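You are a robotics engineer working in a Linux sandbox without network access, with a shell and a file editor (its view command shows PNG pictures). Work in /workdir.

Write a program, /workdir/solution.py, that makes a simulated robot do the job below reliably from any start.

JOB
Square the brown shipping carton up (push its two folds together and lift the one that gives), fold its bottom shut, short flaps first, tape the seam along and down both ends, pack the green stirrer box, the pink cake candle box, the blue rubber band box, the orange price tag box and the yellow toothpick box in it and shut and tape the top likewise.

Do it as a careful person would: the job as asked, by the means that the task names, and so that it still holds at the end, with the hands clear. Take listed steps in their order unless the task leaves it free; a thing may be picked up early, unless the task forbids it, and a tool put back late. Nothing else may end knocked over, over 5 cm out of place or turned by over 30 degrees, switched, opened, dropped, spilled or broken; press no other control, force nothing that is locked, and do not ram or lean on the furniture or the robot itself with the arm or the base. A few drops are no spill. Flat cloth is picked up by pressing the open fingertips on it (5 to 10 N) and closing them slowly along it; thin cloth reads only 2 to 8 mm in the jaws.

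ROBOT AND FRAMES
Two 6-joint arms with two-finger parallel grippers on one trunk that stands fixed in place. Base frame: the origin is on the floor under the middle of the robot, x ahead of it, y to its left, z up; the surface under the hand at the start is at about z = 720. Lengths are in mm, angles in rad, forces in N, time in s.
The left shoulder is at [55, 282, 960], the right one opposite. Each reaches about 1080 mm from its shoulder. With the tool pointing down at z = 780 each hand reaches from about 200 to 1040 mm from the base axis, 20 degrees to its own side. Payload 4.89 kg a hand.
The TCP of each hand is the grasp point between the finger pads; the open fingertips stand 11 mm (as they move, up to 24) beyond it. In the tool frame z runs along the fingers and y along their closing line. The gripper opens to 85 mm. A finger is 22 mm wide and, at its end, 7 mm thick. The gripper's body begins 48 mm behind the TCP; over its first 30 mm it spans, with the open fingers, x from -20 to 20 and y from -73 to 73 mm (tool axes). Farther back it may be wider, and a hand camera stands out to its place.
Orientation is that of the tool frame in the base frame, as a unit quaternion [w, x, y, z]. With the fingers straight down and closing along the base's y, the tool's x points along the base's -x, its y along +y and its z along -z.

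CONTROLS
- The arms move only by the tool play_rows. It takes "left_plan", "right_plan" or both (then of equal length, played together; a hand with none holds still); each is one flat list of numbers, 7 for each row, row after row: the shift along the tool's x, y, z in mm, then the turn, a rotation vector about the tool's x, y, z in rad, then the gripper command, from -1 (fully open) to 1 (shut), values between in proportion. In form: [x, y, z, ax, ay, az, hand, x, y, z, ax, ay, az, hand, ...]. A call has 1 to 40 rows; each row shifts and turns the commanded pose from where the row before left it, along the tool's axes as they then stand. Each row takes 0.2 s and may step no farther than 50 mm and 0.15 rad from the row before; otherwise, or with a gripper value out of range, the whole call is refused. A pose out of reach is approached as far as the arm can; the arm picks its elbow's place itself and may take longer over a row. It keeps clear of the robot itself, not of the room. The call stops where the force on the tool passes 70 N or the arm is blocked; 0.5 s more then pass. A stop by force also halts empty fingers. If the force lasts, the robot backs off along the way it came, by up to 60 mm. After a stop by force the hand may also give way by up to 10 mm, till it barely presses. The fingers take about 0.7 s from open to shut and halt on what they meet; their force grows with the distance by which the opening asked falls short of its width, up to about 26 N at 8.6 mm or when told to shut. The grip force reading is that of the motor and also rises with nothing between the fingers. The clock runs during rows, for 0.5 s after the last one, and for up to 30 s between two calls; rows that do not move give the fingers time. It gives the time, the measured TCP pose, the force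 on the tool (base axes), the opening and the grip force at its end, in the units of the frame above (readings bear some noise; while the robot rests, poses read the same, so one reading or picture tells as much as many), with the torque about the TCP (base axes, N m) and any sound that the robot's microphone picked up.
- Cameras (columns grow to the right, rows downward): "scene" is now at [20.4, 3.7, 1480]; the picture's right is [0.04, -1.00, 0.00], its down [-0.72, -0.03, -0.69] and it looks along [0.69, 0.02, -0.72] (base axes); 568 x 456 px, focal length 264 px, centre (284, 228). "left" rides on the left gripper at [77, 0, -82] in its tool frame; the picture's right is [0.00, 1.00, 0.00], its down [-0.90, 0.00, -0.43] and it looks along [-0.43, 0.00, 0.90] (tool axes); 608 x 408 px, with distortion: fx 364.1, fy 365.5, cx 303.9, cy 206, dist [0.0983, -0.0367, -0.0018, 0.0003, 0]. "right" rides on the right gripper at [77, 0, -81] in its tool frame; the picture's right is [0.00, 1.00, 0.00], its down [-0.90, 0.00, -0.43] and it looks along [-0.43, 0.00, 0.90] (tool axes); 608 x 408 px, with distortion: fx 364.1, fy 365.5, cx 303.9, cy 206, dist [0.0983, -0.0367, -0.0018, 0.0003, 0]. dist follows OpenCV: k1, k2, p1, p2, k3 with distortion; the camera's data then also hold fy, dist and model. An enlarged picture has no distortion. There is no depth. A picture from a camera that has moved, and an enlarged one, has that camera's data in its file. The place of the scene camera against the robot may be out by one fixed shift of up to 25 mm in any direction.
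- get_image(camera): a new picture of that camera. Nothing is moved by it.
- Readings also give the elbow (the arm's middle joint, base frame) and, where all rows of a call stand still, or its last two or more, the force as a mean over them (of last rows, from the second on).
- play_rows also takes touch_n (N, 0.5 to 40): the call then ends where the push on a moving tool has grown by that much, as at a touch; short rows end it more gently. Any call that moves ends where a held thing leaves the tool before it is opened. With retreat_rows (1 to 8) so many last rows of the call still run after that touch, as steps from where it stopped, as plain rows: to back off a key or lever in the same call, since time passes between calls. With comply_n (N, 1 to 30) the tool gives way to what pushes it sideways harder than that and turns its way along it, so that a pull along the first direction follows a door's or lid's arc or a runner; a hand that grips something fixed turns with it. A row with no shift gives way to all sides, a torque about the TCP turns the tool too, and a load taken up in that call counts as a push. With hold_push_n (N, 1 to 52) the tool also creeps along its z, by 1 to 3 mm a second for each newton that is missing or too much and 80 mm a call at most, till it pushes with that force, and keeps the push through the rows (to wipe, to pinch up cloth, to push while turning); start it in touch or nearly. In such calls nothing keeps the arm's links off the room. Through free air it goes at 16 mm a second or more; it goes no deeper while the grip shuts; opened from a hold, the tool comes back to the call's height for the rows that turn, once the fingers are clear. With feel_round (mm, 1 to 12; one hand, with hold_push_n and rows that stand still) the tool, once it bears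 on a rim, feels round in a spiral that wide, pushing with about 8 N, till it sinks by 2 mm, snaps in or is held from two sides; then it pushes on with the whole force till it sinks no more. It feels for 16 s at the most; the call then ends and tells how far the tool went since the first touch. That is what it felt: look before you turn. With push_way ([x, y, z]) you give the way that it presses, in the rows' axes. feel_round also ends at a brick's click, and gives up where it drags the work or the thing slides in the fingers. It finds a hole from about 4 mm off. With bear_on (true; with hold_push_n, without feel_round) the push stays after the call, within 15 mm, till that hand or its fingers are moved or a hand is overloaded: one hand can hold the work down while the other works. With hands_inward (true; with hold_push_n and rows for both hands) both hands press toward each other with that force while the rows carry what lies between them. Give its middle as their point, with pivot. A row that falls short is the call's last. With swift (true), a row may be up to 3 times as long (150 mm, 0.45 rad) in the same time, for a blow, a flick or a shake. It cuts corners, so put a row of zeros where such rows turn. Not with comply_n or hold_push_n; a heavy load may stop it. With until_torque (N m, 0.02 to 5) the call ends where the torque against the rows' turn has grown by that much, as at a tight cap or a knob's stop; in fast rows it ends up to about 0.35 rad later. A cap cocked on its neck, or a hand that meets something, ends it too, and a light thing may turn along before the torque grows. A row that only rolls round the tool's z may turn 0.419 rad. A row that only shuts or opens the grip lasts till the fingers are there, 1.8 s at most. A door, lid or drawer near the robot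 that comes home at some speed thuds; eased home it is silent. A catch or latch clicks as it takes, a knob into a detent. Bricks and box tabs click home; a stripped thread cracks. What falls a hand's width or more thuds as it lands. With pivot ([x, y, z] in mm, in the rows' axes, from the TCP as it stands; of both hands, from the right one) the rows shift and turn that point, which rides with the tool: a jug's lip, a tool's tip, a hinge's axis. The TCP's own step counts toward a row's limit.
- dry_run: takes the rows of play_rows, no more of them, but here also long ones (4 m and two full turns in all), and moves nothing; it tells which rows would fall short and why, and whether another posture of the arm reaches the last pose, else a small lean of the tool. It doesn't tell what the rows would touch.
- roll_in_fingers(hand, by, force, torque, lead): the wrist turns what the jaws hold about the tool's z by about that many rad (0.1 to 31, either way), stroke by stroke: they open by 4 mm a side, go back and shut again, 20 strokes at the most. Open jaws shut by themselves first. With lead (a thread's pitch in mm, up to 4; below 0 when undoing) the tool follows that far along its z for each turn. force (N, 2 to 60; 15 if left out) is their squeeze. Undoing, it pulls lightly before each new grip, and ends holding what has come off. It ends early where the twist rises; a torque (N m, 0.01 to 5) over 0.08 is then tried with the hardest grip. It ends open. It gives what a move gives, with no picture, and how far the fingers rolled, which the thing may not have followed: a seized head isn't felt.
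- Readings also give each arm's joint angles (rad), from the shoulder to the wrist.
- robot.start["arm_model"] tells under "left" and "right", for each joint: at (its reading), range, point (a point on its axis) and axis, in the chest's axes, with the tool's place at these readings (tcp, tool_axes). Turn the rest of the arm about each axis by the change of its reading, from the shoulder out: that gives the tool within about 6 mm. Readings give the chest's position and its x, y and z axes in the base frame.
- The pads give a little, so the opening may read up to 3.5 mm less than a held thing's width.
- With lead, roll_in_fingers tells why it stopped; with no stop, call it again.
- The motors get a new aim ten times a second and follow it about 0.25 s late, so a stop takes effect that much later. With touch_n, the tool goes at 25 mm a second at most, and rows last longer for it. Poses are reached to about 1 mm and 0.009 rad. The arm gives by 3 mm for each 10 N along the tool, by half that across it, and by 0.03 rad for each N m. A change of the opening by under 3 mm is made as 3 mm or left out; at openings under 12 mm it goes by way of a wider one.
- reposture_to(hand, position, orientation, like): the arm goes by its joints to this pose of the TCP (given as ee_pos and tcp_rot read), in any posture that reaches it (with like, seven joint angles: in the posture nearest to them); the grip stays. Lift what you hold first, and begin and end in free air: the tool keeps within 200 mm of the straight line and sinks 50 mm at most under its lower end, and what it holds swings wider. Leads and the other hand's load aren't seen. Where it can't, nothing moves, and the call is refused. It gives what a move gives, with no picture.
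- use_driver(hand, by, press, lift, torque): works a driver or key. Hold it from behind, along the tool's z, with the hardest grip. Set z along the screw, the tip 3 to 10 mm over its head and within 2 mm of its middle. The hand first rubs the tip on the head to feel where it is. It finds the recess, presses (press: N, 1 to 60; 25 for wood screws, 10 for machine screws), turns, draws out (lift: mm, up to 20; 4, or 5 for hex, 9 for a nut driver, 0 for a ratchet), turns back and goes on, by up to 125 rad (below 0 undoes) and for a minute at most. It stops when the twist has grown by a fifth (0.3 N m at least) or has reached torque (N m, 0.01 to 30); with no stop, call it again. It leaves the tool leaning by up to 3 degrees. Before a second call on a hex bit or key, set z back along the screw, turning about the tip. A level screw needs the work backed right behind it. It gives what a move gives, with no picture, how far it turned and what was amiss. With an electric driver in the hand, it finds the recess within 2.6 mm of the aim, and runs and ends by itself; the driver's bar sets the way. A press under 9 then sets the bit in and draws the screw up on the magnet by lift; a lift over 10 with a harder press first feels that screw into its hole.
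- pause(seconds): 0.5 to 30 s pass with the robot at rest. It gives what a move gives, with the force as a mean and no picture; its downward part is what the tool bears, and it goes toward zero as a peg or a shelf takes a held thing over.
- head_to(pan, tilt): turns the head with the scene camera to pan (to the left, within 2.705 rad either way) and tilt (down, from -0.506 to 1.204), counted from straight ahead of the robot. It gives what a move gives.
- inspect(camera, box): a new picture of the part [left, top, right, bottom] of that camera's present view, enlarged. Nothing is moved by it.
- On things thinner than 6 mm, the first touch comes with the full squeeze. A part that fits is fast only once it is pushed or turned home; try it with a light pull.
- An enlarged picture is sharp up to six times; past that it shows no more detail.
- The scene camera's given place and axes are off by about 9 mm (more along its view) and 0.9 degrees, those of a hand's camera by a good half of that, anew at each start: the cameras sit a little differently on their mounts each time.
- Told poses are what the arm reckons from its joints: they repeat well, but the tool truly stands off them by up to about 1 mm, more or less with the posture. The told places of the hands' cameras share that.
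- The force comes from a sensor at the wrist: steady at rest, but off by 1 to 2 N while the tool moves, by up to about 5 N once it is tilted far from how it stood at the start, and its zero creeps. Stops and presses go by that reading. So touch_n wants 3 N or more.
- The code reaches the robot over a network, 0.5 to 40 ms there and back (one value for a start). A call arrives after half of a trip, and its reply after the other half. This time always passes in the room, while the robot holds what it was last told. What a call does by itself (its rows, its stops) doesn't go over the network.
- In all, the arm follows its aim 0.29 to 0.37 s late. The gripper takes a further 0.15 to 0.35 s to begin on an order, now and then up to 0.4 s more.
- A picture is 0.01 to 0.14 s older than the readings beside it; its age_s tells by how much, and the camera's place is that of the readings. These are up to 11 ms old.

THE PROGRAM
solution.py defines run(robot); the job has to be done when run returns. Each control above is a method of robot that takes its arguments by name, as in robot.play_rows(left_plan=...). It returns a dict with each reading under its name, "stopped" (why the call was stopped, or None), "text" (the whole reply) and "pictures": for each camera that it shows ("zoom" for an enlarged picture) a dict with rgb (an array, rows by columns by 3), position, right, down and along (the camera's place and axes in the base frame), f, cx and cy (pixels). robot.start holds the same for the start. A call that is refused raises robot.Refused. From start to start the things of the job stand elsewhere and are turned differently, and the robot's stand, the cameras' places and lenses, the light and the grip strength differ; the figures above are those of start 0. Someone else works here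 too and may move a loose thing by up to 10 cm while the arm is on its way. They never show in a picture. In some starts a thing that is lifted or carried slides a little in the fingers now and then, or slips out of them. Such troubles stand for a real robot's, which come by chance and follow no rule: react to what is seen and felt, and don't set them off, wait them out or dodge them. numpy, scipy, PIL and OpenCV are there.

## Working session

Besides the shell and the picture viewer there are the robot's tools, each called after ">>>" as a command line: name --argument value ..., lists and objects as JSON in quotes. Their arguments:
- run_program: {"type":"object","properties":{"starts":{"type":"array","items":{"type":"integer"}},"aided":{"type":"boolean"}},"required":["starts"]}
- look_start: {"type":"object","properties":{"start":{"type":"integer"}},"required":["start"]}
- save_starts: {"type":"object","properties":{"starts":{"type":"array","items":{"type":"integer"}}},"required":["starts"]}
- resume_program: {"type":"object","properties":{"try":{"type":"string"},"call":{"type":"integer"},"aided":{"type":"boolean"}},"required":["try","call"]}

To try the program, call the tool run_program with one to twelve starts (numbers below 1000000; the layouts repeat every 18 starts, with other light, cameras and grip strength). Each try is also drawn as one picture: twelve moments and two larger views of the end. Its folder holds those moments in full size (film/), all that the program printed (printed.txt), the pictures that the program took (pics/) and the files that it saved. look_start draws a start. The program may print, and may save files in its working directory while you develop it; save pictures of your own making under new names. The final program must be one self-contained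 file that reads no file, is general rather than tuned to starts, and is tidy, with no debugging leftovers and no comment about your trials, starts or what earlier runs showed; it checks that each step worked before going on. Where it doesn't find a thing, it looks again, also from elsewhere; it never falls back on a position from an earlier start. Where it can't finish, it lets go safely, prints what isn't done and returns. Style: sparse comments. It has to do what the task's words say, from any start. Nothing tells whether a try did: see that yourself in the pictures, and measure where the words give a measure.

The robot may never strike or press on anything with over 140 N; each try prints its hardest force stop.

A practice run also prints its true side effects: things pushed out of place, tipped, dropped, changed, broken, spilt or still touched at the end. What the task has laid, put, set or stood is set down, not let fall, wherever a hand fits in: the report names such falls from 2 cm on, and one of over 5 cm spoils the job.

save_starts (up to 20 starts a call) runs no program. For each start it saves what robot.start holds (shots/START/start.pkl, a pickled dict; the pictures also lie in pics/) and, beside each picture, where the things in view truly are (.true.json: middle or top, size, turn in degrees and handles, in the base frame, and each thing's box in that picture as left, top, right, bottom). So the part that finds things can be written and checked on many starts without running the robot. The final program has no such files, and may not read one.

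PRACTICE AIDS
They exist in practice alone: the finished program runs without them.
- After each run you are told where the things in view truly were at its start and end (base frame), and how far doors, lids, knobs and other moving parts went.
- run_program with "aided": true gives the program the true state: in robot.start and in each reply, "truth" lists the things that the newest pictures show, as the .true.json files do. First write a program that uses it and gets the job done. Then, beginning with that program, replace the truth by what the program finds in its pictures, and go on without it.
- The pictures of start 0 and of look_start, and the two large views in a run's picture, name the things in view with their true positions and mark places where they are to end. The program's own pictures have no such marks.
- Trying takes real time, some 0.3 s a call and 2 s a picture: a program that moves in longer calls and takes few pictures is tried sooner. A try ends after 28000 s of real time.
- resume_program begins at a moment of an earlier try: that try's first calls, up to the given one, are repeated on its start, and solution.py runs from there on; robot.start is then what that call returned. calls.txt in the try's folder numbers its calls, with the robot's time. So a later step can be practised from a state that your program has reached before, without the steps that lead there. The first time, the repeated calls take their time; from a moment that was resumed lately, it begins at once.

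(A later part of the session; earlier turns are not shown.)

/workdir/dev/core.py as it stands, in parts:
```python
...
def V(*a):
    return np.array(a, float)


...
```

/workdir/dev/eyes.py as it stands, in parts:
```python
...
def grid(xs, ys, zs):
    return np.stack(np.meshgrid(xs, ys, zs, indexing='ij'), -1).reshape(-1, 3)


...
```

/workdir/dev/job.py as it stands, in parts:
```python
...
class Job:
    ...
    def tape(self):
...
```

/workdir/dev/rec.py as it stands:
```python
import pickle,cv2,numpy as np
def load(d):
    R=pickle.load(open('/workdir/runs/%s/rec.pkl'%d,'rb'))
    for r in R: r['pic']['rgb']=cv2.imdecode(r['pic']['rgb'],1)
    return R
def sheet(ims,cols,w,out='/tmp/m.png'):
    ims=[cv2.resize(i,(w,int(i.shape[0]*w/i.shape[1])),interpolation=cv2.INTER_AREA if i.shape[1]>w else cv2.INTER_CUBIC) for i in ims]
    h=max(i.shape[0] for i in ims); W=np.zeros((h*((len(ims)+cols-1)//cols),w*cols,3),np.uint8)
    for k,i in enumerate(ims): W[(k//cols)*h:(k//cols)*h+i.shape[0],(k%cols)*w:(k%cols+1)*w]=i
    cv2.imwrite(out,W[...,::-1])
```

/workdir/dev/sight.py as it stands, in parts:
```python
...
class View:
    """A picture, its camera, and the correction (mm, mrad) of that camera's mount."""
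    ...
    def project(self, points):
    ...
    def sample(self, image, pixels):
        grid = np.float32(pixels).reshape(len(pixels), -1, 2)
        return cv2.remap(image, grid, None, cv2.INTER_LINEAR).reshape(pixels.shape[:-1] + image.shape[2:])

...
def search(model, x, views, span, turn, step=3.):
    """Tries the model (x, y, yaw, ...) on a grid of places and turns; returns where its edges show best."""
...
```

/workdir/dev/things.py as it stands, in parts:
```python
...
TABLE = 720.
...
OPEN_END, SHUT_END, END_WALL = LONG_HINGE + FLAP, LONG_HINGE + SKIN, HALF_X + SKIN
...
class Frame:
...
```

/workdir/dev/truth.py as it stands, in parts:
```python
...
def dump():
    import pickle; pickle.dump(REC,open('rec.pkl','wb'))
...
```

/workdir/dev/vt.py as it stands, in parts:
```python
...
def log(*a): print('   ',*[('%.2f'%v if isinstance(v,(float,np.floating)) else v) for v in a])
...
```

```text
truly, at the end (base frame, mm): brown shipping carton middle [691.0, 22.0, 772.0], turned -2.0 degrees; green stirrer box middle [738.0, -50.0, 742.0], turned -92.0 degrees; brown shipping carton front top flap middle [689.0, -14.0, 823.0], turned to 90.3 degrees (shut 90.0, open 0.0); long goods board middle [748.0, 217.0, 730.0], turned -92.0 degrees; short goods board middle [676.0, -306.0, 726.0], turned -88.0 degrees; brown shipping carton left top flap middle [620.0, -46.0, 819.0], turned to 90.0 degrees (shut 90.0, open 0.0); brown shipping carton right top flap middle [762.0, -55.0, 819.0], turned to 90.0 degrees (shut 90.0, open 0.0); red tape gun middle [773.0, -492.0, 749.0], turned -4.0 degrees; rubber ball middle [873.0, 212.0, 754.0], turned -92.0 degrees; brown shipping carton back top flap middle [693.0, -87.0, 823.0], turned to 90.2 degrees (shut 90.0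, open 0.0); brown shipping carton left wall middle [584.0, -46.0, 772.0], turned to 87.3 degrees (shut 90.0, open 0.0); brown shipping carton right wall middle [798.0, -55.0, 772.0], turned to 87.3 degrees (shut 90.0, open 0.0); brown shipping carton back wall middle [691.0, -122.0, 772.0], turned to 92.7 degrees (shut 90.0, open 0.0); brown shipping carton back bottom flap middle [693.0, -87.0, 722.0], turned to 90.0 degrees (shut 90.0, open 0.0)
truly, parts that move: brown shipping carton back bottom flap turns from 90 (shut) to 0 (open) degrees: 0 at the start, 0 to 90.4 on the way, 90 at the end; brown shipping carton back wall turns from 90 (shut) to 0 (open) degrees: 178 at the start, 45.5 to 178 on the way, 92.7 at the end; brown shipping carton front bottom flap turns from 90 (shut) to 0 (open) degrees: 0 at the start, 0 to 90.3 on the way, 90 at the end; brown shipping carton left bottom flap turns from 90 (shut) to 0 (open) degrees: 0 at the start, 0 to 91.6 on the way, 89.7 at the end; brown shipping carton left wall turns from 90 (shut) to 0 (open) degrees: 2 at the start, 2 to 134.5 on the way, 87.3 at the end; brown shipping carton back top flap turns from 90 (shut) to 0 (open) degrees: 0 at the start, -96.6 to 90.3 on the way, 90.2 at the end; brown shipping carton right bottom flap turns from 90 (shut) to 0 (open) degrees: -0 at the start, -0 to 92.2 on the way, 89.7 at the end; brown shipping carton right wall turns from 90 (shut) to 0 (open) degrees: 2 at the start, 2 to 134.5 on the way, 87.3 at the end
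The carton is packed, shut and taped.

start 565: the program ran to its end; ended at 636 s after 388 calls; force stops 0; side effects: none; picture: runs/033_start565/film.png
truly, at the start (base frame, mm): brown shipping carton middle [780.0, 2.0, 722.0], turned -90.0 degrees; green stirrer box middle [668.0, 237.0, 747.0], turned -95.0 degrees; brown shipping carton inside top [735.0, 2.0, 793.0], turned -90.0 degrees; pink cake candle box middle [753.0, 232.0, 745.0], turned -89.0 degrees; blue rubber band box middle [789.0, -304.0, 749.0], turned -86.0 degrees; orange price tag box middle [826.0, 173.0, 746.0], turned 111.0 degrees; yellow toothpick box middle [699.0, -315.0, 747.0], turned -80.0 degrees; brown shipping carton right bottom flap middle [698.0, -173.0, 724.0], turned to -0.0 degrees (shut 90.0, open 0.0); brown shipping carton back bottom flap middle [694.0, -138.0, 731.0], turned to 0.0 degrees (shut 90.0, open 0.0); short goods board middle [747.0, -309.0, 726.0], turned -83.0 degrees; long goods board middle [793.0, 229.0, 730.0], turned -93.0 degrees; brown shipping carton back wall middle [780.0, -138.0, 731.0], turned to 178.0 degrees (shut 90.0, open 0.0); brown shipping carton left bottom flap middle [698.0, 37.0, 728.0], turned to 0.0 degrees (shut 90.0, open 0.0); brown shipping carton front bottom flap middle [694.0, 2.0, 722.0], turned to 0.0 degrees (shut 90.0, open 0.0); brown shipping carton left wall middle [780.0, 37.0, 728.0], turned to 2.0 degrees (shut 90.0, open 0.0); brown shipping carton back top flap middle [866.0, -138.0, 731.0], turned to 0.0 degrees (shut 90.0, open 0.0)
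truly, at the end (base frame, mm): brown shipping carton middle [707.0, 20.0, 772.0], turned -4.0 degrees; green stirrer box middle [754.0, -54.0, 742.0], turned -94.0 degrees; brown shipping carton front top flap middle [705.0, -15.0, 823.0], turned to 90.3 degrees (shut 90.0, open 0.0); short goods board middle [747.0, -309.0, 726.0], turned -83.0 degrees; long goods board middle [793.0, 229.0, 730.0], turned -93.0 degrees; brown shipping carton left top flap middle [634.0, -45.0, 819.0], turned to 90.0 degrees (shut 90.0, open 0.0); red tape gun middle [815.0, -506.0, 749.0], turned -7.0 degrees; brown shipping carton right top flap middle [776.0, -58.0, 819.0], turned to 90.0 degrees (shut 90.0, open 0.0); brown shipping carton back top flap middle [706.0, -88.0, 823.0], turned to 90.2 degrees (shut 90.0, open 0.0); brown shipping carton front bottom flap middle [705.0, -15.0, 722.0], turned to 90.0 degrees (shut 90.0, open 0.0); brown shipping carton left wall middle [599.0, -44.0, 772.0], turned to 87.3 degrees (shut 90.0, open 0.0); rubber ball middle [918.0, 222.0, 754.0], turned -93.0 degrees; brown shipping carton right wall middle [812.0, -59.0, 772.0], turned to 87.3 degrees (shut 90.0, open 0.0); brown shipping carton left bottom flap middle [634.0, -45.0, 725.0], turned to 89.7 degrees (shut 90.0, open 0.0); brown shipping carton right bottom flap middle [776.0, -58.0, 725.0], turned to 89.7 degrees (shut 90.0, open 0.0); brown shipping carton back wall middle [703.0, -123.0, 772.0], turned to 92.7 degrees (shut 90.0, open 0.0)
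truly, parts that move: brown shipping carton right bottom flap turns from 90 (shut) to 0 (open) degrees: -0 at the start, -0 to 91.8 on the way, 89.7 at the end; brown shipping carton back bottom flap turns from 90 (shut) to 0 (open) degrees: 0 at the start, 0 to 90.4 on the way, 90 at the end; brown shipping carton back wall turns from 90 (shut) to 0 (open) degrees: 178 at the start, 45.6 to 178 on the way, 92.7 at the end; brown shipping carton left bottom flap turns from 90 (shut) to 0 (open) degrees: 0 at the start, 0 to 91.9 on the way, 89.7 at the end; brown shipping carton front bottom flap turns from 90 (shut) to 0 (open) degrees: 0 at the start, 0 to 90.3 on the way, 90 at the end; brown shipping carton left wall turns from 90 (shut) to 0 (open) degrees: 2 at the start, 2 to 134.4 on the way, 87.3 at the end; brown shipping carton back top flap turns from 90 (shut) to 0 (open) degrees: 0 at the start, -94.8 to 90.4 on the way, 90.2 at the end; brown shipping carton left top flap turns from 90 (shut) to 0 (open) degrees: 0 at the start, 0 to 91.1 on the way, 90 at the end
The carton is packed, shut and taped.

start 590: the program ran to its end; ended at 591 s after 365 calls; force stops 0; side effects: none; picture: runs/033_start590/film.png
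truly, at the start (base frame, mm): brown shipping carton middle [769.0, 6.0, 722.0], turned -93.0 degrees; green stirrer box middle [611.0, 241.0, 747.0], turned -76.0 degrees; brown shipping carton inside top [725.0, 9.0, 793.0], turned -93.0 degrees; pink cake candle box middle [710.0, 222.0, 745.0], turned -86.0 degrees; blue rubber band box middle [759.0, -325.0, 749.0], turned -99.0 degrees; orange price tag box middle [792.0, 222.0, 746.0], turned -93.0 degrees; yellow toothpick box middle [670.0, -315.0, 747.0], turned -93.0 degrees; brown shipping carton back bottom flap middle [675.0, -129.0, 731.0], turned to 0.0 degrees (shut 90.0, open 0.0); short goods board middle [717.0, -320.0, 726.0], turned -96.0 degrees; brown shipping carton back wall middle [761.0, -134.0, 731.0], turned to 178.0 degrees (shut 90.0, open 0.0); long goods board middle [750.0, 222.0, 730.0], turned -90.0 degrees; brown shipping carton front bottom flap middle [683.0, 11.0, 722.0], turned to 0.0 degrees (shut 90.0, open 0.0); brown shipping carton left bottom flap middle [689.0, 46.0, 728.0], turned to 0.0 degrees (shut 90.0, open 0.0); brown shipping carton back top flap middle [847.0, -138.0, 731.0], turned to 0.0 degrees (shut 90.0, open 0.0); rubber ball middle [875.0, 222.0, 754.0], turned -90.0 degrees; brown shipping carton left wall middle [771.0, 41.0, 728.0], turned to 2.0 degrees (shut 90.0, open 0.0)
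truly, at the end (base frame, mm): brown shipping carton middle [697.0, 16.0, 772.0], turned -3.0 degrees; green stirrer box middle [746.0, -59.0, 742.0], turned -93.0 degrees; brown shipping carton front top flap middle [695.0, -19.0, 823.0], turned to 90.3 degrees (shut 90.0, open 0.0); short goods board middle [718.0, -320.0, 726.0], turned -97.0 degrees; long goods board middle [750.0, 222.0, 730.0], turned -90.0 degrees; brown shipping carton left top flap middle [626.0, -51.0, 819.0], turned to 90.0 degrees (shut 90.0, open 0.0); red tape gun middle [754.0, -501.0, 749.0], turned -7.0 degrees; brown shipping carton right top flap middle [768.0, -61.0, 819.0], turned to 90.0 degrees (shut 90.0, open 0.0); rubber ball middle [875.0, 222.0, 754.0], turned -90.0 degrees; brown shipping carton back top flap middle [698.0, -92.0, 823.0], turned to 90.2 degrees (shut 90.0, open 0.0); brown shipping carton left wall middle [590.0, -51.0, 772.0], turned to 87.3 degrees (shut 90.0, open 0.0); brown shipping carton right wall middle [804.0, -61.0, 772.0], turned to 87.3 degrees (shut 90.0, open 0.0); brown shipping carton back wall middle [697.0, -127.0, 772.0], turned to 92.7 degrees (shut 90.0, open 0.0); brown shipping carton back bottom flap middle [698.0, -92.0, 722.0], turned to 90.0 degrees (shut 90.0, open 0.0)
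truly, parts that move: brown shipping carton back bottom flap turns from 90 (shut) to 0 (open) degrees: 0 at the start, 0 to 90.4 on the way, 90 at the end; brown shipping carton back wall turns from 90 (shut) to 0 (open) degrees: 178 at the start, 45.7 to 178 on the way, 92.7 at the end; brown shipping carton front bottom flap turns from 90 (shut) to 0 (open) degrees: 0 at the start, 0 to 90.3 on the way, 90 at the end; brown shipping carton left bottom flap turns from 90 (shut) to 0 (open) degrees: 0 at the start, 0 to 91 on the way, 89.7 at the end; brown shipping carton back top flap turns from 90 (shut) to 0 (open) degrees: 0 at the start, -96.4 to 90.3 on the way, 90.2 at the end; brown shipping carton left wall turns from 90 (shut) to 0 (open) degrees: 2 at the start, 2 to 134.3 on the way, 87.3 at the end; brown shipping carton right bottom flap turns from 90 (shut) to 0 (open) degrees: -0 at the start, -0 to 91 on the way, 89.7 at the end; brown shipping carton right wall turns from 90 (shut) to 0 (open) degrees: 2 at the start, 2 to 134.3 on the way, 87.3 at the end
The carton is packed, shut and taped.

start 599: the program ran to its end; ended at 306 s after 181 calls; force stops 0; side effects: none; picture: runs/033_start599/film.png
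truly, at the start (base frame, mm): brown shipping carton middle [754.0, 24.0, 722.0], turned -88.0 degrees; green stirrer box middle [675.0, 222.0, 747.0], turned -92.0 degrees; brown shipping carton inside top [710.0, 22.0, 793.0], turned -88.0 degrees; pink cake candle box middle [760.0, 222.0, 745.0], turned -86.0 degrees; blue rubber band box middle [753.0, -305.0, 749.0], turned -96.0 degrees; orange price tag box middle [842.0, 222.0, 746.0], turned -93.0 degrees; yellow toothpick box middle [663.0, -301.0, 747.0], turned -90.0 degrees; short goods board middle [711.0, -303.0, 726.0], turned -93.0 degrees; brown shipping carton right bottom flap middle [677.0, -154.0, 724.0], turned to -0.0 degrees (shut 90.0, open 0.0); long goods board middle [800.0, 222.0, 730.0], turned -90.0 degrees; brown shipping carton back bottom flap middle [672.0, -119.0, 731.0], turned to 0.0 degrees (shut 90.0, open 0.0); brown shipping carton right wall middle [760.0, -151.0, 724.0], turned to 2.0 degrees (shut 90.0, open 0.0); brown shipping carton back wall middle [759.0, -116.0, 731.0], turned to 178.0 degrees (shut 90.0, open 0.0); red tape gun middle [810.0, -473.0, 749.0], turned 10.0 degrees; brown shipping carton left bottom flap middle [671.0, 56.0, 728.0], turned to 0.0 degrees (shut 90.0, open 0.0); brown shipping carton right top flap middle [842.0, -148.0, 724.0], turned to -0.0 degrees (shut 90.0, open 0.0)
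truly, at the end (base frame, mm): brown shipping carton middle [707.0, 18.0, 841.0], turned 179.0 degrees; green stirrer box middle [675.0, 222.0, 747.0], turned -92.0 degrees; brown shipping carton inside top [706.0, -54.0, 886.0], turned 179.0 degrees; pink cake candle box middle [760.0, 222.0, 745.0], turned -86.0 degrees; blue rubber band box middle [753.0, -305.0, 749.0], turned -96.0 degrees; orange price tag box middle [842.0, 222.0, 746.0], turned -93.0 degrees; yellow toothpick box middle [663.0, -301.0, 747.0], turned -90.0 degrees; brown shipping carton right bottom flap middle [631.0, -54.0, 888.0], turned to 90.0 degrees (shut 90.0, open 0.0); brown shipping carton back bottom flap middle [698.0, -90.0, 892.0], turned to 90.3 degrees (shut 90.0, open 0.0); brown shipping carton front bottom flap middle [707.0, -18.0, 892.0], turned to 90.3 degrees (shut 90.0, open 0.0); brown shipping carton right wall middle [596.0, -51.0, 841.0], turned to 87.2 degrees (shut 90.0, open 0.0); brown shipping carton left bottom flap middle [774.0, -54.0, 888.0], turned to 90.0 degrees (shut 90.0, open 0.0); brown shipping carton back wall middle [697.0, -126.0, 841.0], turned to 92.8 degrees (shut 90.0, open 0.0); short goods board middle [711.0, -303.0, 726.0], turned -93.0 degrees; red tape gun middle [812.0, -488.0, 749.0], turned -5.0 degrees; brown shipping carton left wall middle [809.0, -57.0, 841.0], turned to 87.2 degrees (shut 90.0, open 0.0)
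truly, parts that move: brown shipping carton right bottom flap turns from 90 (shut) to 0 (open) degrees: -0 at the start, -0 to 92.6 on the way, 90 at the end; brown shipping carton back bottom flap turns from 90 (shut) to 0 (open) degrees: 0 at the start, 0 to 90.4 on the way, 90.3 at the end; brown shipping carton right wall turns from 90 (shut) to 0 (open) degrees: 2 at the start, 2 to 134.7 on the way, 87.2 at the end; brown shipping carton back wall turns from 90 (shut) to 0 (open) degrees: 178 at the start, 45.3 to 178 on the way, 92.8 at the end; brown shipping carton left bottom flap turns from 90 (shut) to 0 (open) degrees: 0 at the start, 0 to 92.8 on the way, 90 at the end; brown shipping carton right top flap turns from 90 (shut) to 0 (open) degrees: -0 at the start, -0 to 0.1 on the way, 0.1 at the end; brown shipping carton left wall turns from 90 (shut) to 0 (open) degrees: 2 at the start, 2 to 134.7 on the way, 87.2 at the end; brown shipping carton left top flap turns from 90 (shut) to 0 (open) degrees: 0 at the start, 0 to 0 on the way, 0 at the end
Stopped, because the tape does not lie along the whole seam. Not done: tape the bottom, turn it over, pack the goods, shut the top, tape the top.

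start 628: the program ran to its end; ended at 621 s after 385 calls; force stops 0; side effects: none; picture: runs/033_start628/film.png
truly, at the start (base frame, mm): brown shipping carton middle [793.0, -46.0, 722.0], turned -89.0 degrees; green stirrer box middle [662.0, 178.0, 747.0], turned -94.0 degrees; brown shipping carton inside top [749.0, -47.0, 793.0], turned -89.0 degrees; pink cake candle box middle [747.0, 176.0, 745.0], turned -88.0 degrees; blue rubber band box middle [764.0, -378.0, 749.0], turned -95.0 degrees; orange price tag box middle [829.0, 174.0, 746.0], turned -95.0 degrees; yellow toothpick box middle [674.0, -376.0, 747.0], turned -89.0 degrees; short goods board middle [722.0, -377.0, 726.0], turned -92.0 degrees; long goods board middle [787.0, 175.0, 730.0], turned -92.0 degrees; brown shipping carton right bottom flap middle [714.0, -223.0, 724.0], turned to -0.0 degrees (shut 90.0, open 0.0); brown shipping carton back bottom flap middle [709.0, -188.0, 731.0], turned to 0.0 degrees (shut 90.0, open 0.0); brown shipping carton right wall middle [796.0, -222.0, 724.0], turned to 2.0 degrees (shut 90.0, open 0.0); brown shipping carton back wall middle [796.0, -186.0, 731.0], turned to 178.0 degrees (shut 90.0, open 0.0); red tape gun middle [804.0, -539.0, 749.0], turned 10.0 degrees; rubber ball middle [912.0, 171.0, 754.0], turned -92.0 degrees; brown shipping carton left bottom flap middle [710.0, -13.0, 728.0], turned to 0.0 degrees (shut 90.0, open 0.0)
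truly, at the end (base frame, mm): brown shipping carton middle [708.0, -40.0, 772.0], turned -3.0 degrees; brown shipping carton front top flap middle [706.0, -75.0, 823.0], turned to 90.3 degrees (shut 90.0, open 0.0); short goods board middle [722.0, -377.0, 726.0], turned -92.0 degrees; long goods board middle [787.0, 175.0, 730.0], turned -92.0 degrees; brown shipping carton left top flap middle [636.0, -106.0, 819.0], turned to 90.0 degrees (shut 90.0, open 0.0); red tape gun middle [811.0, -555.0, 749.0], turned -6.0 degrees; brown shipping carton right top flap middle [778.0, -117.0, 819.0], turned to 90.0 degrees (shut 90.0, open 0.0); brown shipping carton back top flap middle [708.0, -148.0, 823.0], turned to 90.2 degrees (shut 90.0, open 0.0); brown shipping carton front bottom flap middle [706.0, -75.0, 722.0], turned to 90.0 degrees (shut 90.0, open 0.0); brown shipping carton left wall middle [601.0, -106.0, 772.0], turned to 87.3 degrees (shut 90.0, open 0.0); rubber ball middle [912.0, 171.0, 754.0], turned -92.0 degrees; brown shipping carton right wall middle [814.0, -117.0, 772.0], turned to 87.3 degrees (shut 90.0, open 0.0); brown shipping carton left bottom flap middle [636.0, -106.0, 725.0], turned to 89.7 degrees (shut 90.0, open 0.0); brown shipping carton back wall middle [707.0, -183.0, 772.0], turned to 92.7 degrees (shut 90.0, open 0.0); brown shipping carton back bottom flap middle [708.0, -148.0, 722.0], turned to 90.0 degrees (shut 90.0, open 0.0); shipping carton leaflet middle [1078.0, -177.0, 853.0], turned -106.0 degrees
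truly, parts that move: brown shipping carton right bottom flap turns from 90 (shut) to 0 (open) degrees: -0 at the start, -0 to 90.9 on the way, 89.7 at the end; brown shipping carton back bottom flap turns from 90 (shut) to 0 (open) degrees: 0 at the start, 0 to 90.4 on the way, 90 at the end; brown shipping carton right wall turns from 90 (shut) to 0 (open) degrees: 2 at the start, 2 to 134.1 on the way, 87.3 at the end; brown shipping carton back wall turns from 90 (shut) to 0 (open) degrees: 178 at the start, 45.9 to 178 on the way, 92.7 at the end; brown shipping carton left bottom flap turns from 90 (shut) to 0 (open) degrees: 0 at the start, 0 to 92.3 on the way, 89.7 at the end; brown shipping carton left wall turns from 90 (shut) to 0 (open) degrees: 2 at the start, 2 to 134.1 on the way, 87.3 at the end; brown shipping carton front bottom flap turns from 90 (shut) to 0 (open) degrees: 0 at the start, 0 to 90.3 on the way, 90 at the end; brown shipping carton left top flap turns from 90 (shut) to 0 (open) degrees: 0 at the start, 0 to 90 on the way, 90 at the end
The carton is packed, shut and taped.

start 641: the program ran to its end; ended at 624 s after 373 calls; force stops 0; side effects: none; picture: runs/033_start641/film.png
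truly, at the start (base frame, mm): brown shipping carton middle [780.0, 2.0, 722.0], turned -90.0 degrees; green stirrer box middle [672.0, 233.0, 747.0], turned -99.0 degrees; brown shipping carton inside top [735.0, 2.0, 793.0], turned -90.0 degrees; pink cake candle box middle [756.0, 223.0, 745.0], turned -93.0 degrees; blue rubber band box middle [810.0, -313.0, 749.0], turned -100.0 degrees; orange price tag box middle [861.0, 296.0, 744.0], turned -93.0 degrees; yellow toothpick box middle [721.0, -302.0, 747.0], turned -94.0 degrees; brown shipping carton back bottom flap middle [694.0, -138.0, 731.0], turned to 0.0 degrees (shut 90.0, open 0.0); short goods board middle [768.0, -308.0, 726.0], turned -97.0 degrees; brown shipping carton back wall middle [780.0, -138.0, 731.0], turned to 178.0 degrees (shut 90.0, open 0.0); brown shipping carton front bottom flap middle [694.0, 2.0, 722.0], turned to 0.0 degrees (shut 90.0, open 0.0); brown shipping carton back top flap middle [866.0, -138.0, 731.0], turned to 0.0 degrees (shut 90.0, open 0.0); long goods board middle [796.0, 218.0, 730.0], turned -97.0 degrees; brown shipping carton left bottom flap middle [698.0, 37.0, 728.0], turned to 0.0 degrees (shut 90.0, open 0.0); red tape gun middle [808.0, -478.0, 749.0], turned 11.0 degrees; brown shipping carton left wall middle [780.0, 37.0, 728.0], turned to 2.0 degrees (shut 90.0, open 0.0)
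truly, at the end (base frame, mm): brown shipping carton middle [707.0, 18.0, 772.0], turned -3.0 degrees; green stirrer box middle [755.0, -57.0, 742.0], turned -93.0 degrees; brown shipping carton front top flap middle [706.0, -18.0, 823.0], turned to 90.3 degrees (shut 90.0, open 0.0); short goods board middle [769.0, -308.0, 726.0], turned -97.0 degrees; long goods board middle [796.0, 218.0, 730.0], turned -97.0 degrees; brown shipping carton left top flap middle [636.0, -49.0, 819.0], turned to 90.0 degrees (shut 90.0, open 0.0); red tape gun middle [812.0, -492.0, 749.0], turned -5.0 degrees; brown shipping carton right top flap middle [778.0, -60.0, 819.0], turned to 90.0 degrees (shut 90.0, open 0.0); brown shipping carton back top flap middle [708.0, -90.0, 823.0], turned to 90.2 degrees (shut 90.0, open 0.0); brown shipping carton front bottom flap middle [706.0, -18.0, 722.0], turned to 90.0 degrees (shut 90.0, open 0.0); brown shipping carton left wall middle [600.0, -49.0, 772.0], turned to 87.3 degrees (shut 90.0, open 0.0); rubber ball middle [920.0, 204.0, 754.0], turned -97.0 degrees; brown shipping carton right wall middle [813.0, -60.0, 772.0], turned to 87.3 degrees (shut 90.0, open 0.0); brown shipping carton back wall middle [706.0, -126.0, 772.0], turned to 92.7 degrees (shut 90.0, open 0.0); brown shipping carton back bottom flap middle [708.0, -90.0, 722.0], turned to 90.0 degrees (shut 90.0, open 0.0)
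truly, parts that move: brown shipping carton back bottom flap turns from 90 (shut) to 0 (open) degrees: 0 at the start, 0 to 90.4 on the way, 90 at the end; brown shipping carton back wall turns from 90 (shut) to 0 (open) degrees: 178 at the start, 45 to 178 on the way, 92.7 at the end; brown shipping carton front bottom flap turns from 90 (shut) to 0 (open) degrees: 0 at the start, 0 to 90.3 on the way, 90 at the end; brown shipping carton back top flap turns from 90 (shut) to 0 (open) degrees: 0 at the start, -94.8 to 90.3 on the way, 90.2 at the end; brown shipping carton left bottom flap turns from 90 (shut) to 0 (open) degrees: 0 at the start, 0 to 91.6 on the way, 89.7 at the end; brown shipping carton left wall turns from 90 (shut) to 0 (open) degrees: 2 at the start, 2 to 135 on the way, 87.3 at the end; brown shipping carton right bottom flap turns from 90 (shut) to 0 (open) degrees: -0 at the start, -0 to 92 on the way, 89.7 at the end; brown shipping carton right wall turns from 90 (shut) to 0 (open) degrees: 2 at the start, 2 to 135 on the way, 87.3 at the end
The carton is packed, shut and taped.

start 649: the program ran to its end; ended at 597 s after 369 calls; force stops 0; side effects: none; picture: runs/033_start649/film.png
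truly, at the start (base frame, mm): brown shipping carton middle [808.0, -48.0, 722.0], turned -91.0 degrees; green stirrer box middle [722.0, 189.0, 747.0], turned -95.0 degrees; brown shipping carton inside top [764.0, -47.0, 793.0], turned -91.0 degrees; pink cake candle box middle [807.0, 184.0, 745.0], turned -89.0 degrees; blue rubber band box middle [836.0, -373.0, 749.0], turned -100.0 degrees; orange price tag box middle [950.0, 115.0, 746.0], turned 2.0 degrees; yellow toothpick box middle [747.0, -362.0, 747.0], turned -94.0 degrees; short goods board middle [795.0, -368.0, 726.0], turned -97.0 degrees; brown shipping carton right bottom flap middle [723.0, -222.0, 724.0], turned to -0.0 degrees (shut 90.0, open 0.0); brown shipping carton back bottom flap middle [719.0, -186.0, 731.0], turned to 0.0 degrees (shut 90.0, open 0.0); brown shipping carton right wall middle [805.0, -223.0, 724.0], turned to 2.0 degrees (shut 90.0, open 0.0); brown shipping carton back wall middle [806.0, -188.0, 731.0], turned to 178.0 degrees (shut 90.0, open 0.0); red tape gun middle [843.0, -517.0, 749.0], turned 3.0 degrees; brown shipping carton left bottom flap middle [727.0, -11.0, 728.0], turned to 0.0 degrees (shut 90.0, open 0.0); brown shipping carton right top flap middle [887.0, -225.0, 724.0], turned to -0.0 degrees (shut 90.0, open 0.0); brown shipping carton front bottom flap middle [722.0, -47.0, 722.0], turned to 0.0 degrees (shut 90.0, open 0.0)
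truly, at the end (base frame, mm): brown shipping carton middle [751.0, -29.0, 772.0], turned -3.0 degrees; green stirrer box middle [799.0, -103.0, 742.0], turned -93.0 degrees; brown shipping carton front top flap middle [750.0, -65.0, 823.0], turned to 90.3 degrees (shut 90.0, open 0.0); short goods board middle [795.0, -368.0, 726.0], turned -97.0 degrees; long goods board middle [846.0, 181.0, 730.0], turned -93.0 degrees; brown shipping carton left top flap middle [680.0, -96.0, 819.0], turned to 90.0 degrees (shut 90.0, open 0.0); red tape gun middle [849.0, -527.0, 749.0], turned -7.0 degrees; brown shipping carton right top flap middle [822.0, -106.0, 819.0], turned to 90.0 degrees (shut 90.0, open 0.0); brown shipping carton back top flap middle [752.0, -137.0, 823.0], turned to 90.2 degrees (shut 90.0, open 0.0); brown shipping carton front bottom flap middle [750.0, -65.0, 722.0], turned to 90.0 degrees (shut 90.0, open 0.0); brown shipping carton left wall middle [644.0, -96.0, 772.0], turned to 87.3 degrees (shut 90.0, open 0.0); brown shipping carton back wall middle [750.0, -173.0, 772.0], turned to 92.7 degrees (shut 90.0, open 0.0); brown shipping carton right wall middle [858.0, -106.0, 772.0], turned to 87.3 degrees (shut 90.0, open 0.0); rubber ball middle [971.0, 174.0, 754.0], turned -93.0 degrees; brown shipping carton left bottom flap middle [680.0, -96.0, 725.0], turned to 89.7 degrees (shut 90.0, open 0.0); brown shipping carton back bottom flap middle [752.0, -137.0, 722.0], turned to 90.0 degrees (shut 90.0, open 0.0)
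truly, parts that move: brown shipping carton right bottom flap turns from 90 (shut) to 0 (open) degrees: -0 at the start, -0 to 91.5 on the way, 89.7 at the end; brown shipping carton back bottom flap turns from 90 (shut) to 0 (open) degrees: 0 at the start, 0 to 90.4 on the way, 90 at the end; brown shipping carton right wall turns from 90 (shut) to 0 (open) degrees: 2 at the start, 2 to 135 on the way, 87.3 at the end; brown shipping carton back wall turns from 90 (shut) to 0 (open) degrees: 178 at the start, 45 to 178 on the way, 92.7 at the end; brown shipping carton left bottom flap turns from 90 (shut) to 0 (open) degrees: 0 at the start, 0 to 92.1 on the way, 89.7 at the end; brown shipping carton right top flap turns from 90 (shut) to 0 (open) degrees: -0 at the start, -0 to 91.2 on the way, 90 at the end; brown shipping carton front bottom flap turns from 90 (shut) to 0 (open) degrees: 0 at the start, 0 to 90.3 on the way, 90 at the end; brown shipping carton left wall turns from 90 (shut) to 0 (open) degrees: 2 at the start, 2 to 135 on the way, 87.3 at the end
The carton is packed, shut and taped.
```

```bash
cd /workdir; cat dev/vt.py; echo ---; grep -E "gun|roller|sag|tape " runs/033_start496/log.txt | cut -c1-160; echo ---; grep -E "gun|roller|sag|tape " runs/033_start599/log.txt | cut -c1-160; echo; grep -h -E "roller|sag" runs/033*/log.txt | cut -c1-100 | paste - - | head -40
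```

```text
# offline vision harness
import sys,pickle,time,json,glob
exec(''.join(open('/workdir/dev/%s.py'%f).read() for f in ('core','sight','things','eyes','job')))
exec(open('/workdir/dev/rec.py').read())
np.set_printoptions(precision=1,suppress=True,linewidth=200)
def log(*a): print('   ',*[('%.2f'%v if isinstance(v,(float,np.floating)) else v) for v in a])
def draw(view,shape,s=2):
    im=cv2.resize(view.picture['rgb'],None,fx=s,fy=s,interpolation=cv2.INTER_CUBIC)
    for p in Outline(view,shape).pixels: cv2.circle(im,tuple(int(v) for v in np.round((p+.5)*s-.5)),1,(0,255,255),-1)
    return im
def crop(view,im,shape,m=25,s=2):
    uv=view.project(corners(shape))*s; a=np.maximum(uv.min(0)-m,0).astype(int); b=(uv.max(0)+m).astype(int)
    return im[a[1]:b[1],a[0]:b[0]]
def tr(r,n): return [t for t in r['truth'] if n in t['name']]
E0=Eyes.__new__(Eyes)
---
158 gun at [ 765.3 -491.3  749. ] 11.2
166 gun 22.0 [-2.4 -1.1  7. ]
174 roller 2.1 -2.0 0.98
174 sag 1.2 [-193.6   31.     0. ]
200 tape 345555
232 tape 99999999999999999999999999999
232 tape 9999999
237 tape 44454
247 gun down [-0.8 -1.4  2.1]
526 gun at [ 771.1 -508.8  749. ] -4.4
536 gun 22.0 [-3.9  0.5  6.9]
545 roller 2.0 -30.0 0.53
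547 roller 2.8 -30.0 0.55
549 roller 1.3 -30.0 0.55
    sag, lever = self.gun_in_hand()
  File "solution.py", line 1135, in gun_in_hand
    raise Trouble('the roller of the tape gun is not to be seen')
<run_path>.Trouble: the roller of the tape gun is not to be seen
560 gun down [-0.7 -1.4 10.2]
---
154 gun at [ 807.8 -474.   749. ] 9.9
164 gun 23.3 [-0.8  0.2 -0.8]
174 roller -0.66 8.5 0.98
174 sag -2.0 [-190.9   31.    -0. ]
201 tape 000000
214 roller -1.3 8.0 0.98
214 sag -1.8 [-190.3   31.     0. ]
238 tape 000000
251 roller -1.3 9.5 0.98
251 sag -2.3 [-190.3   31.    -0. ]
278 tape 000000
    raise Trouble('the tape does not lie along the whole seam')
<run_path>.Trouble: the tape does not lie along the whole seam
302 gun down [-0.1 -0.2 -3.5]

169 roller 0.00 -7.5 0.98	169 sag 2.8 [-191.7   31.     0. ]
243 roller 1.4 -7.0 0.98	243 sag 2.7 [-193.1   31.     0. ]
598 roller 0.00 -4.5 0.97	598 sag 1.9 [-191.6   31.     0. ]
181 roller 2.6 4.5 0.98	181 sag -0.74 [-194.2   31.     0. ]
569 roller 2.7 -9.0 0.97	569 sag 3.2 [-194.5   31.    -0. ]
174 roller 2.1 -2.0 0.98	174 sag 1.2 [-193.6   31.     0. ]
545 roller 2.0 -30.0 0.53	547 roller 2.8 -30.0 0.55
549 roller 1.3 -30.0 0.55	    sag, lever = self.gun_in_hand()
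    raise Trouble('the roller of the tape gun is not to be seen')	<run_path>.Trouble: the roller of the tape gun is not to be seen
188 roller 1.3 -2.5 0.98	188 sag 1.3 [-192.9   31.    -0. ]
551 roller 1.9 -1.5 0.97	551 sag 1.0 [-193.5   31.    -0. ]
178 roller 1.9 -15.0 0.95	178 sag 5.0 [-194.2   31.    -0. ]
577 roller 3.2 -2.0 0.97	577 sag 1.2 [-194.8   31.    -0. ]
171 roller 2.1 -2.0 0.98	171 sag 1.2 [-193.6   31.     0. ]
541 roller 3.5 -3.0 0.98	541 sag 1.5 [-195.1   31.    -0. ]
181 roller 1.3 -6.5 0.96	181 sag 2.5 [-193.   31.    0.]
561 roller 4.0 0.50 0.98	561 sag 0.44 [-195.5   31.    -0. ]
165 roller -2.7 0.00 0.98	165 sag 0.61 [-188.8   31.    -0. ]
515 roller 0.00 -2.0 0.98	515 sag 1.2 [-191.5   31.    -0. ]
174 roller -0.66 8.5 0.98	174 sag -2.0 [-190.9   31.    -0. ]
214 roller -1.3 8.0 0.98	214 sag -1.8 [-190.3   31.     0. ]
251 roller -1.3 9.5 0.98	251 sag -2.3 [-190.3   31.    -0. ]
178 roller 2.0 0.00 0.98	178 sag 0.59 [-193.5   31.    -0. ]
544 roller 2.6 1.00 0.98	544 sag 0.30 [-194.1   31.     0. ]
167 roller 0.67 -6.0 0.98	167 sag 2.4 [-192.3   31.     0. ]
546 roller -2.6 -15.0 0.95	546 sag 5.1 [-189.6   31.     0. ]
167 roller 0.65 -8.0 0.97	167 sag 3.0 [-192.4   31.    -0. ]
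520 roller 2.6 -4.0 0.98	520 sag 1.8 [-194.2   31.    -0. ]
```

```bash
cd /workdir; cat dev/rec.py; cat > /tmp/a.py <<'E'
exec(open('/workdir/dev/vt.py').read())
ims=[]
for n,tags in ((599,('any_tape',)),(496,('roller',))):
    R=load('033_start%d'%n)
    for r in R:
        if any(t in r['tag'] for t in tags):
            print(n,r['tag'],r['t']); ims.append(r['pic']['rgb'])
sheet([ims[0],ims[2],ims[3],ims[4]],2,480)
E
python3 /tmp/a.py
```

```text
import pickle,cv2,numpy as np
def load(d):
    R=pickle.load(open('/workdir/runs/%s/rec.pkl'%d,'rb'))
    for r in R: r['pic']['rgb']=cv2.imdecode(r['pic']['rgb'],1)
    return R
def sheet(ims,cols,w,out='/tmp/m.png'):
    ims=[cv2.resize(i,(w,int(i.shape[0]*w/i.shape[1])),interpolation=cv2.INTER_AREA if i.shape[1]>w else cv2.INTER_CUBIC) for i in ims]
    h=max(i.shape[0] for i in ims); W=np.zeros((h*((len(ims)+cols-1)//cols),w*cols,3),np.uint8)
    for k,i in enumerate(ims): W[(k//cols)*h:(k//cols)*h+i.shape[0],(k%cols)*w:(k%cols+1)*w]=i
    cv2.imwrite(out,W[...,::-1])
599 any_tape<draw_strip<tape 200.6
599 any_tape<draw_strip<tape 238.1
599 any_tape<draw_strip<tape 277.6
496 roller<gun_in_hand<draw_strip 174.1
496 roller<gun_in_hand<draw_strip 544.6
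496 roller<gun_in_hand<draw_strip 546.8
496 roller<gun_in_hand<draw_strip 549.0
```

View /tmp/m.png

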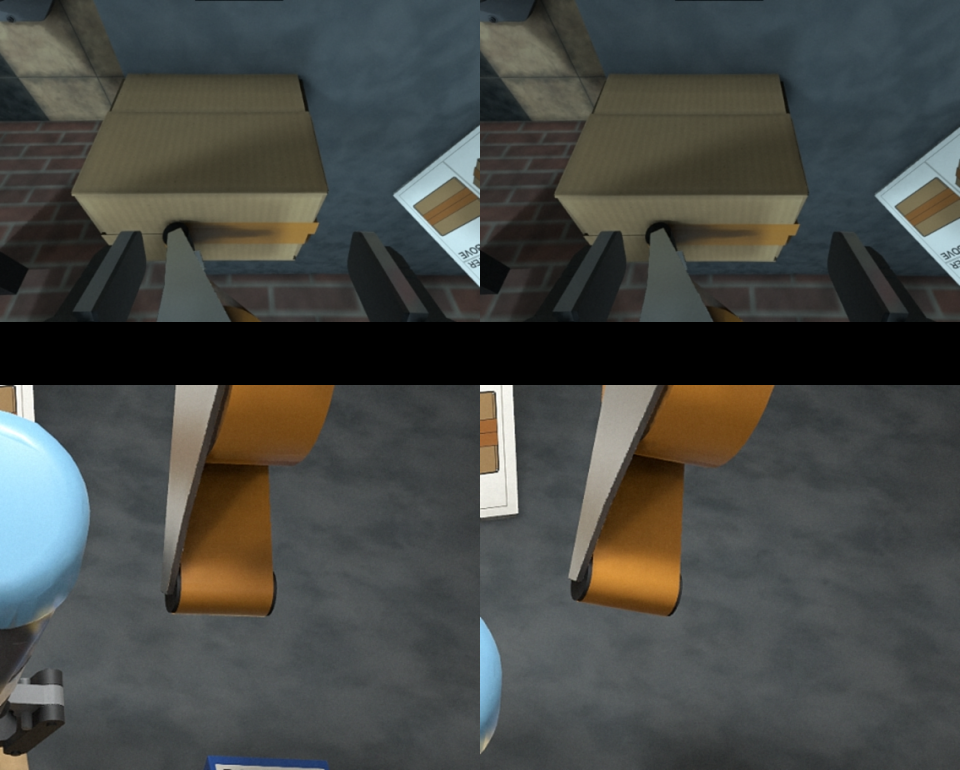

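```bash
cd /workdir; cat > dev/tt.py <<'E'
exec(open('/workdir/dev/vt.py').read())
import os,re
def cases(pats=('032*','033*')):
    for d in sorted(sum((glob.glob('/workdir/runs/'+p) for p in pats),[])):
        if not os.path.exists(d+'/rec.pkl'): continue
        R=pickle.load(open(d+'/rec.pkl','rb')); L=open(d+'/log.txt').read().split('\n')
        for r in R:
            tag=r['tag']; kind=None
            if 'strip_lies' in tag and 'carton' not in tag and 'see_' not in tag: kind='scene' if r['cam']=='scene' else 'far'
            elif 'draw_strip' in tag and r['cam']=='left': kind='mid'
            elif 'carton' in tag and r['cam']=='right': kind='neg'
            if not kind: continue
            upto=r['line']+(1 if kind=='neg' else 0)
            c=[l for l in L[:upto] if ' carton [' in l][-1]; x=V(*re.search(r'\[(.*?)\]',c).group(1).split())
            top=any('packed' in l for l in L[:upto])
            box=Frame((x[0],x[1],TABLE+(SHUT_END if top else OPEN_END)),x[2])
            p=dict(r['pic']); p['rgb']=cv2.imdecode(p['rgb'],1)
            yield d[-12:],kind,top,View(p,r['fix']),box
if __name__=='__main__':
    C=[(n,k,t,v.picture,v.fix,b.o,b.yaw) for n,k,t,v,b in cases()]
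    pickle.dump(C,open('/tmp/tape.pkl','wb')); print(len(C),[sum(c[1]==k for c in C) for k in('scene','far','mid','neg')])
E
python3 dev/tt.py
cat > /tmp/b.py <<'E'
exec(open('/workdir/dev/vt.py').read())
C=pickle.load(open('/tmp/tape.pkl','rb'))
ys=np.arange(-60,61,2.)
def prof(view,box,xs,zs):
    rgb=np.float32(view.picture['rgb'])+4
    warm=np.log(rgb[...,0]/rgb[...,2])
    return np.array([view.sample(warm,view.project(box.o+grid([x],ys,[SHUT_END+z])@box.R.T)[None])[0] for x in xs for z in zs])
def contrast(P):
    best=None
    for s in range(-12,13,2):
        d=abs(ys-s); band=np.median(P[:,d<16],1); fl=np.maximum(np.median(P[:,(ys-s>29)&(d<46)],1),np.median(P[:,(ys-s<-29)&(d<46)],1))
        c=band-fl
        if best is None or c.mean()>best[0].mean(): best=c,s
    return best
res={}
for n,k,t,p,fix,o,yaw in C:
    v=View(p,fix); b=Frame(o,yaw)
    for kk,xs,zs in {'scene':[('top',range(-98,99,7),[0]),('near',[-END_WALL],range(-38,-7,5))],'far':[('far',[END_WALL],range(-38,-13,6))],'mid':[('mid',range(45,100,10),[0])],'neg':[('neg',range(0,100,10),[0])]}[k]:
        c,s=contrast(prof(v,b,xs,zs)); res.setdefault(kk,[]).append((np.median(c),c.min(),c.max(),s,n,t))
for k,r in res.items():
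    r.sort(); print(k,len(r))
    for a in r[:5]+r[-3:]: print('   med %.2f min %.2f max %.2f s %d %s %s'%a)
    print('   lowest min',['%.2f'%m for m in sorted(a[1] for a in r)[:6]])
E
python3 /tmp/b.py
```

```text
182 [45, 45, 48, 44]
neg 44
   med -0.02 min -0.03 max -0.01 s 12 032_start321 True
   med -0.02 min -0.04 max -0.01 s -12 032_start149 False
   med -0.02 min -0.03 max -0.01 s -12 033_start649 False
   med -0.02 min -0.03 max -0.01 s -12 032_start321 False
   med -0.02 min -0.03 max -0.01 s -12 032_start360 False
   med -0.01 min -0.02 max -0.00 s 12 033_start496 True
   med -0.01 min -0.02 max -0.00 s -12 032_start130 False
   med -0.01 min -0.04 max -0.00 s -12 033_start599 False
   lowest min ['-0.04', '-0.04', '-0.04', '-0.03', '-0.03', '-0.03']
mid 48
   med 0.38 min 0.32 max 0.56 s -12 033_start599 False
   med 0.39 min 0.27 max 0.58 s 0 033_start599 False
   med 0.39 min 0.32 max 0.57 s 6 033_start599 False
   med 0.40 min 0.31 max 0.60 s -6 033_start641 True
   med 0.40 min 0.36 max 0.61 s -8 032_start360 False
   med 0.51 min 0.36 max 0.68 s 2 032_start187 False
   med 0.53 min 0.44 max 0.62 s 8 032_start187 False
   med 0.55 min 0.38 max 0.67 s -6 032_start379 False
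   lowest min ['0.26', '0.27', '0.27', '0.27', '0.29', '0.29']
top 45
   med 0.70 min 0.68 max 0.72 s 8 033_start535 True
   med 0.70 min 0.68 max 0.74 s -8 033_start516 False
   med 0.70 min 0.67 max 0.71 s 8 033_start516 True
   med 0.71 min 0.69 max 0.73 s -8 033_start535 False
   med 0.71 min 0.69 max 0.72 s -8 032_start443 False
   med 0.74 min 0.72 max 0.77 s -8 032_start340 False
   med 0.75 min 0.71 max 0.77 s 4 032_start399 True
   med 0.75 min 0.72 max 0.76 s -8 032_start399 False
   lowest min ['0.43', '0.50', '0.51', '0.67', '0.68', '0.68']
near 45
   med 0.78 min 0.76 max 0.82 s 4 032_start321 True
   med 0.79 min 0.76 max 0.82 s 6 033_start476 True
   med 0.80 min 0.77 max 0.83 s 8 032_start340 True
   med 0.81 min 0.80 max 0.83 s 4 033_start628 True
   med 0.83 min 0.81 max 0.84 s 6 033_start456 True
   med 0.94 min 0.93 max 0.98 s 4 033_start641 False
   med 0.95 min 0.92 max 0.98 s -8 033_start565 False
   med 0.95 min 0.92 max 0.96 s -4 032_start443 False
   lowest min ['0.76', '0.76', '0.77', '0.77', '0.80', '0.81']
far 45
   med 0.27 min 0.21 max 0.35 s -4 033_start476 False
   med 0.28 min 0.24 max 0.31 s 4 033_start456 False
   med 0.28 min 0.26 max 0.32 s 8 033_start456 False
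   med 0.29 min 0.28 max 0.34 s -4 033_start496 False
   med 0.35 min 0.30 max 0.42 s -8 032_start423 False
   med 0.51 min 0.49 max 0.53 s 2 033_start456 True
   med 0.53 min 0.50 max 0.57 s -2 033_start590 True
   med 0.54 min 0.50 max 0.58 s -4 033_start628 True
   lowest min ['0.12', '0.16', '0.21', '0.22', '0.24', '0.26']
```

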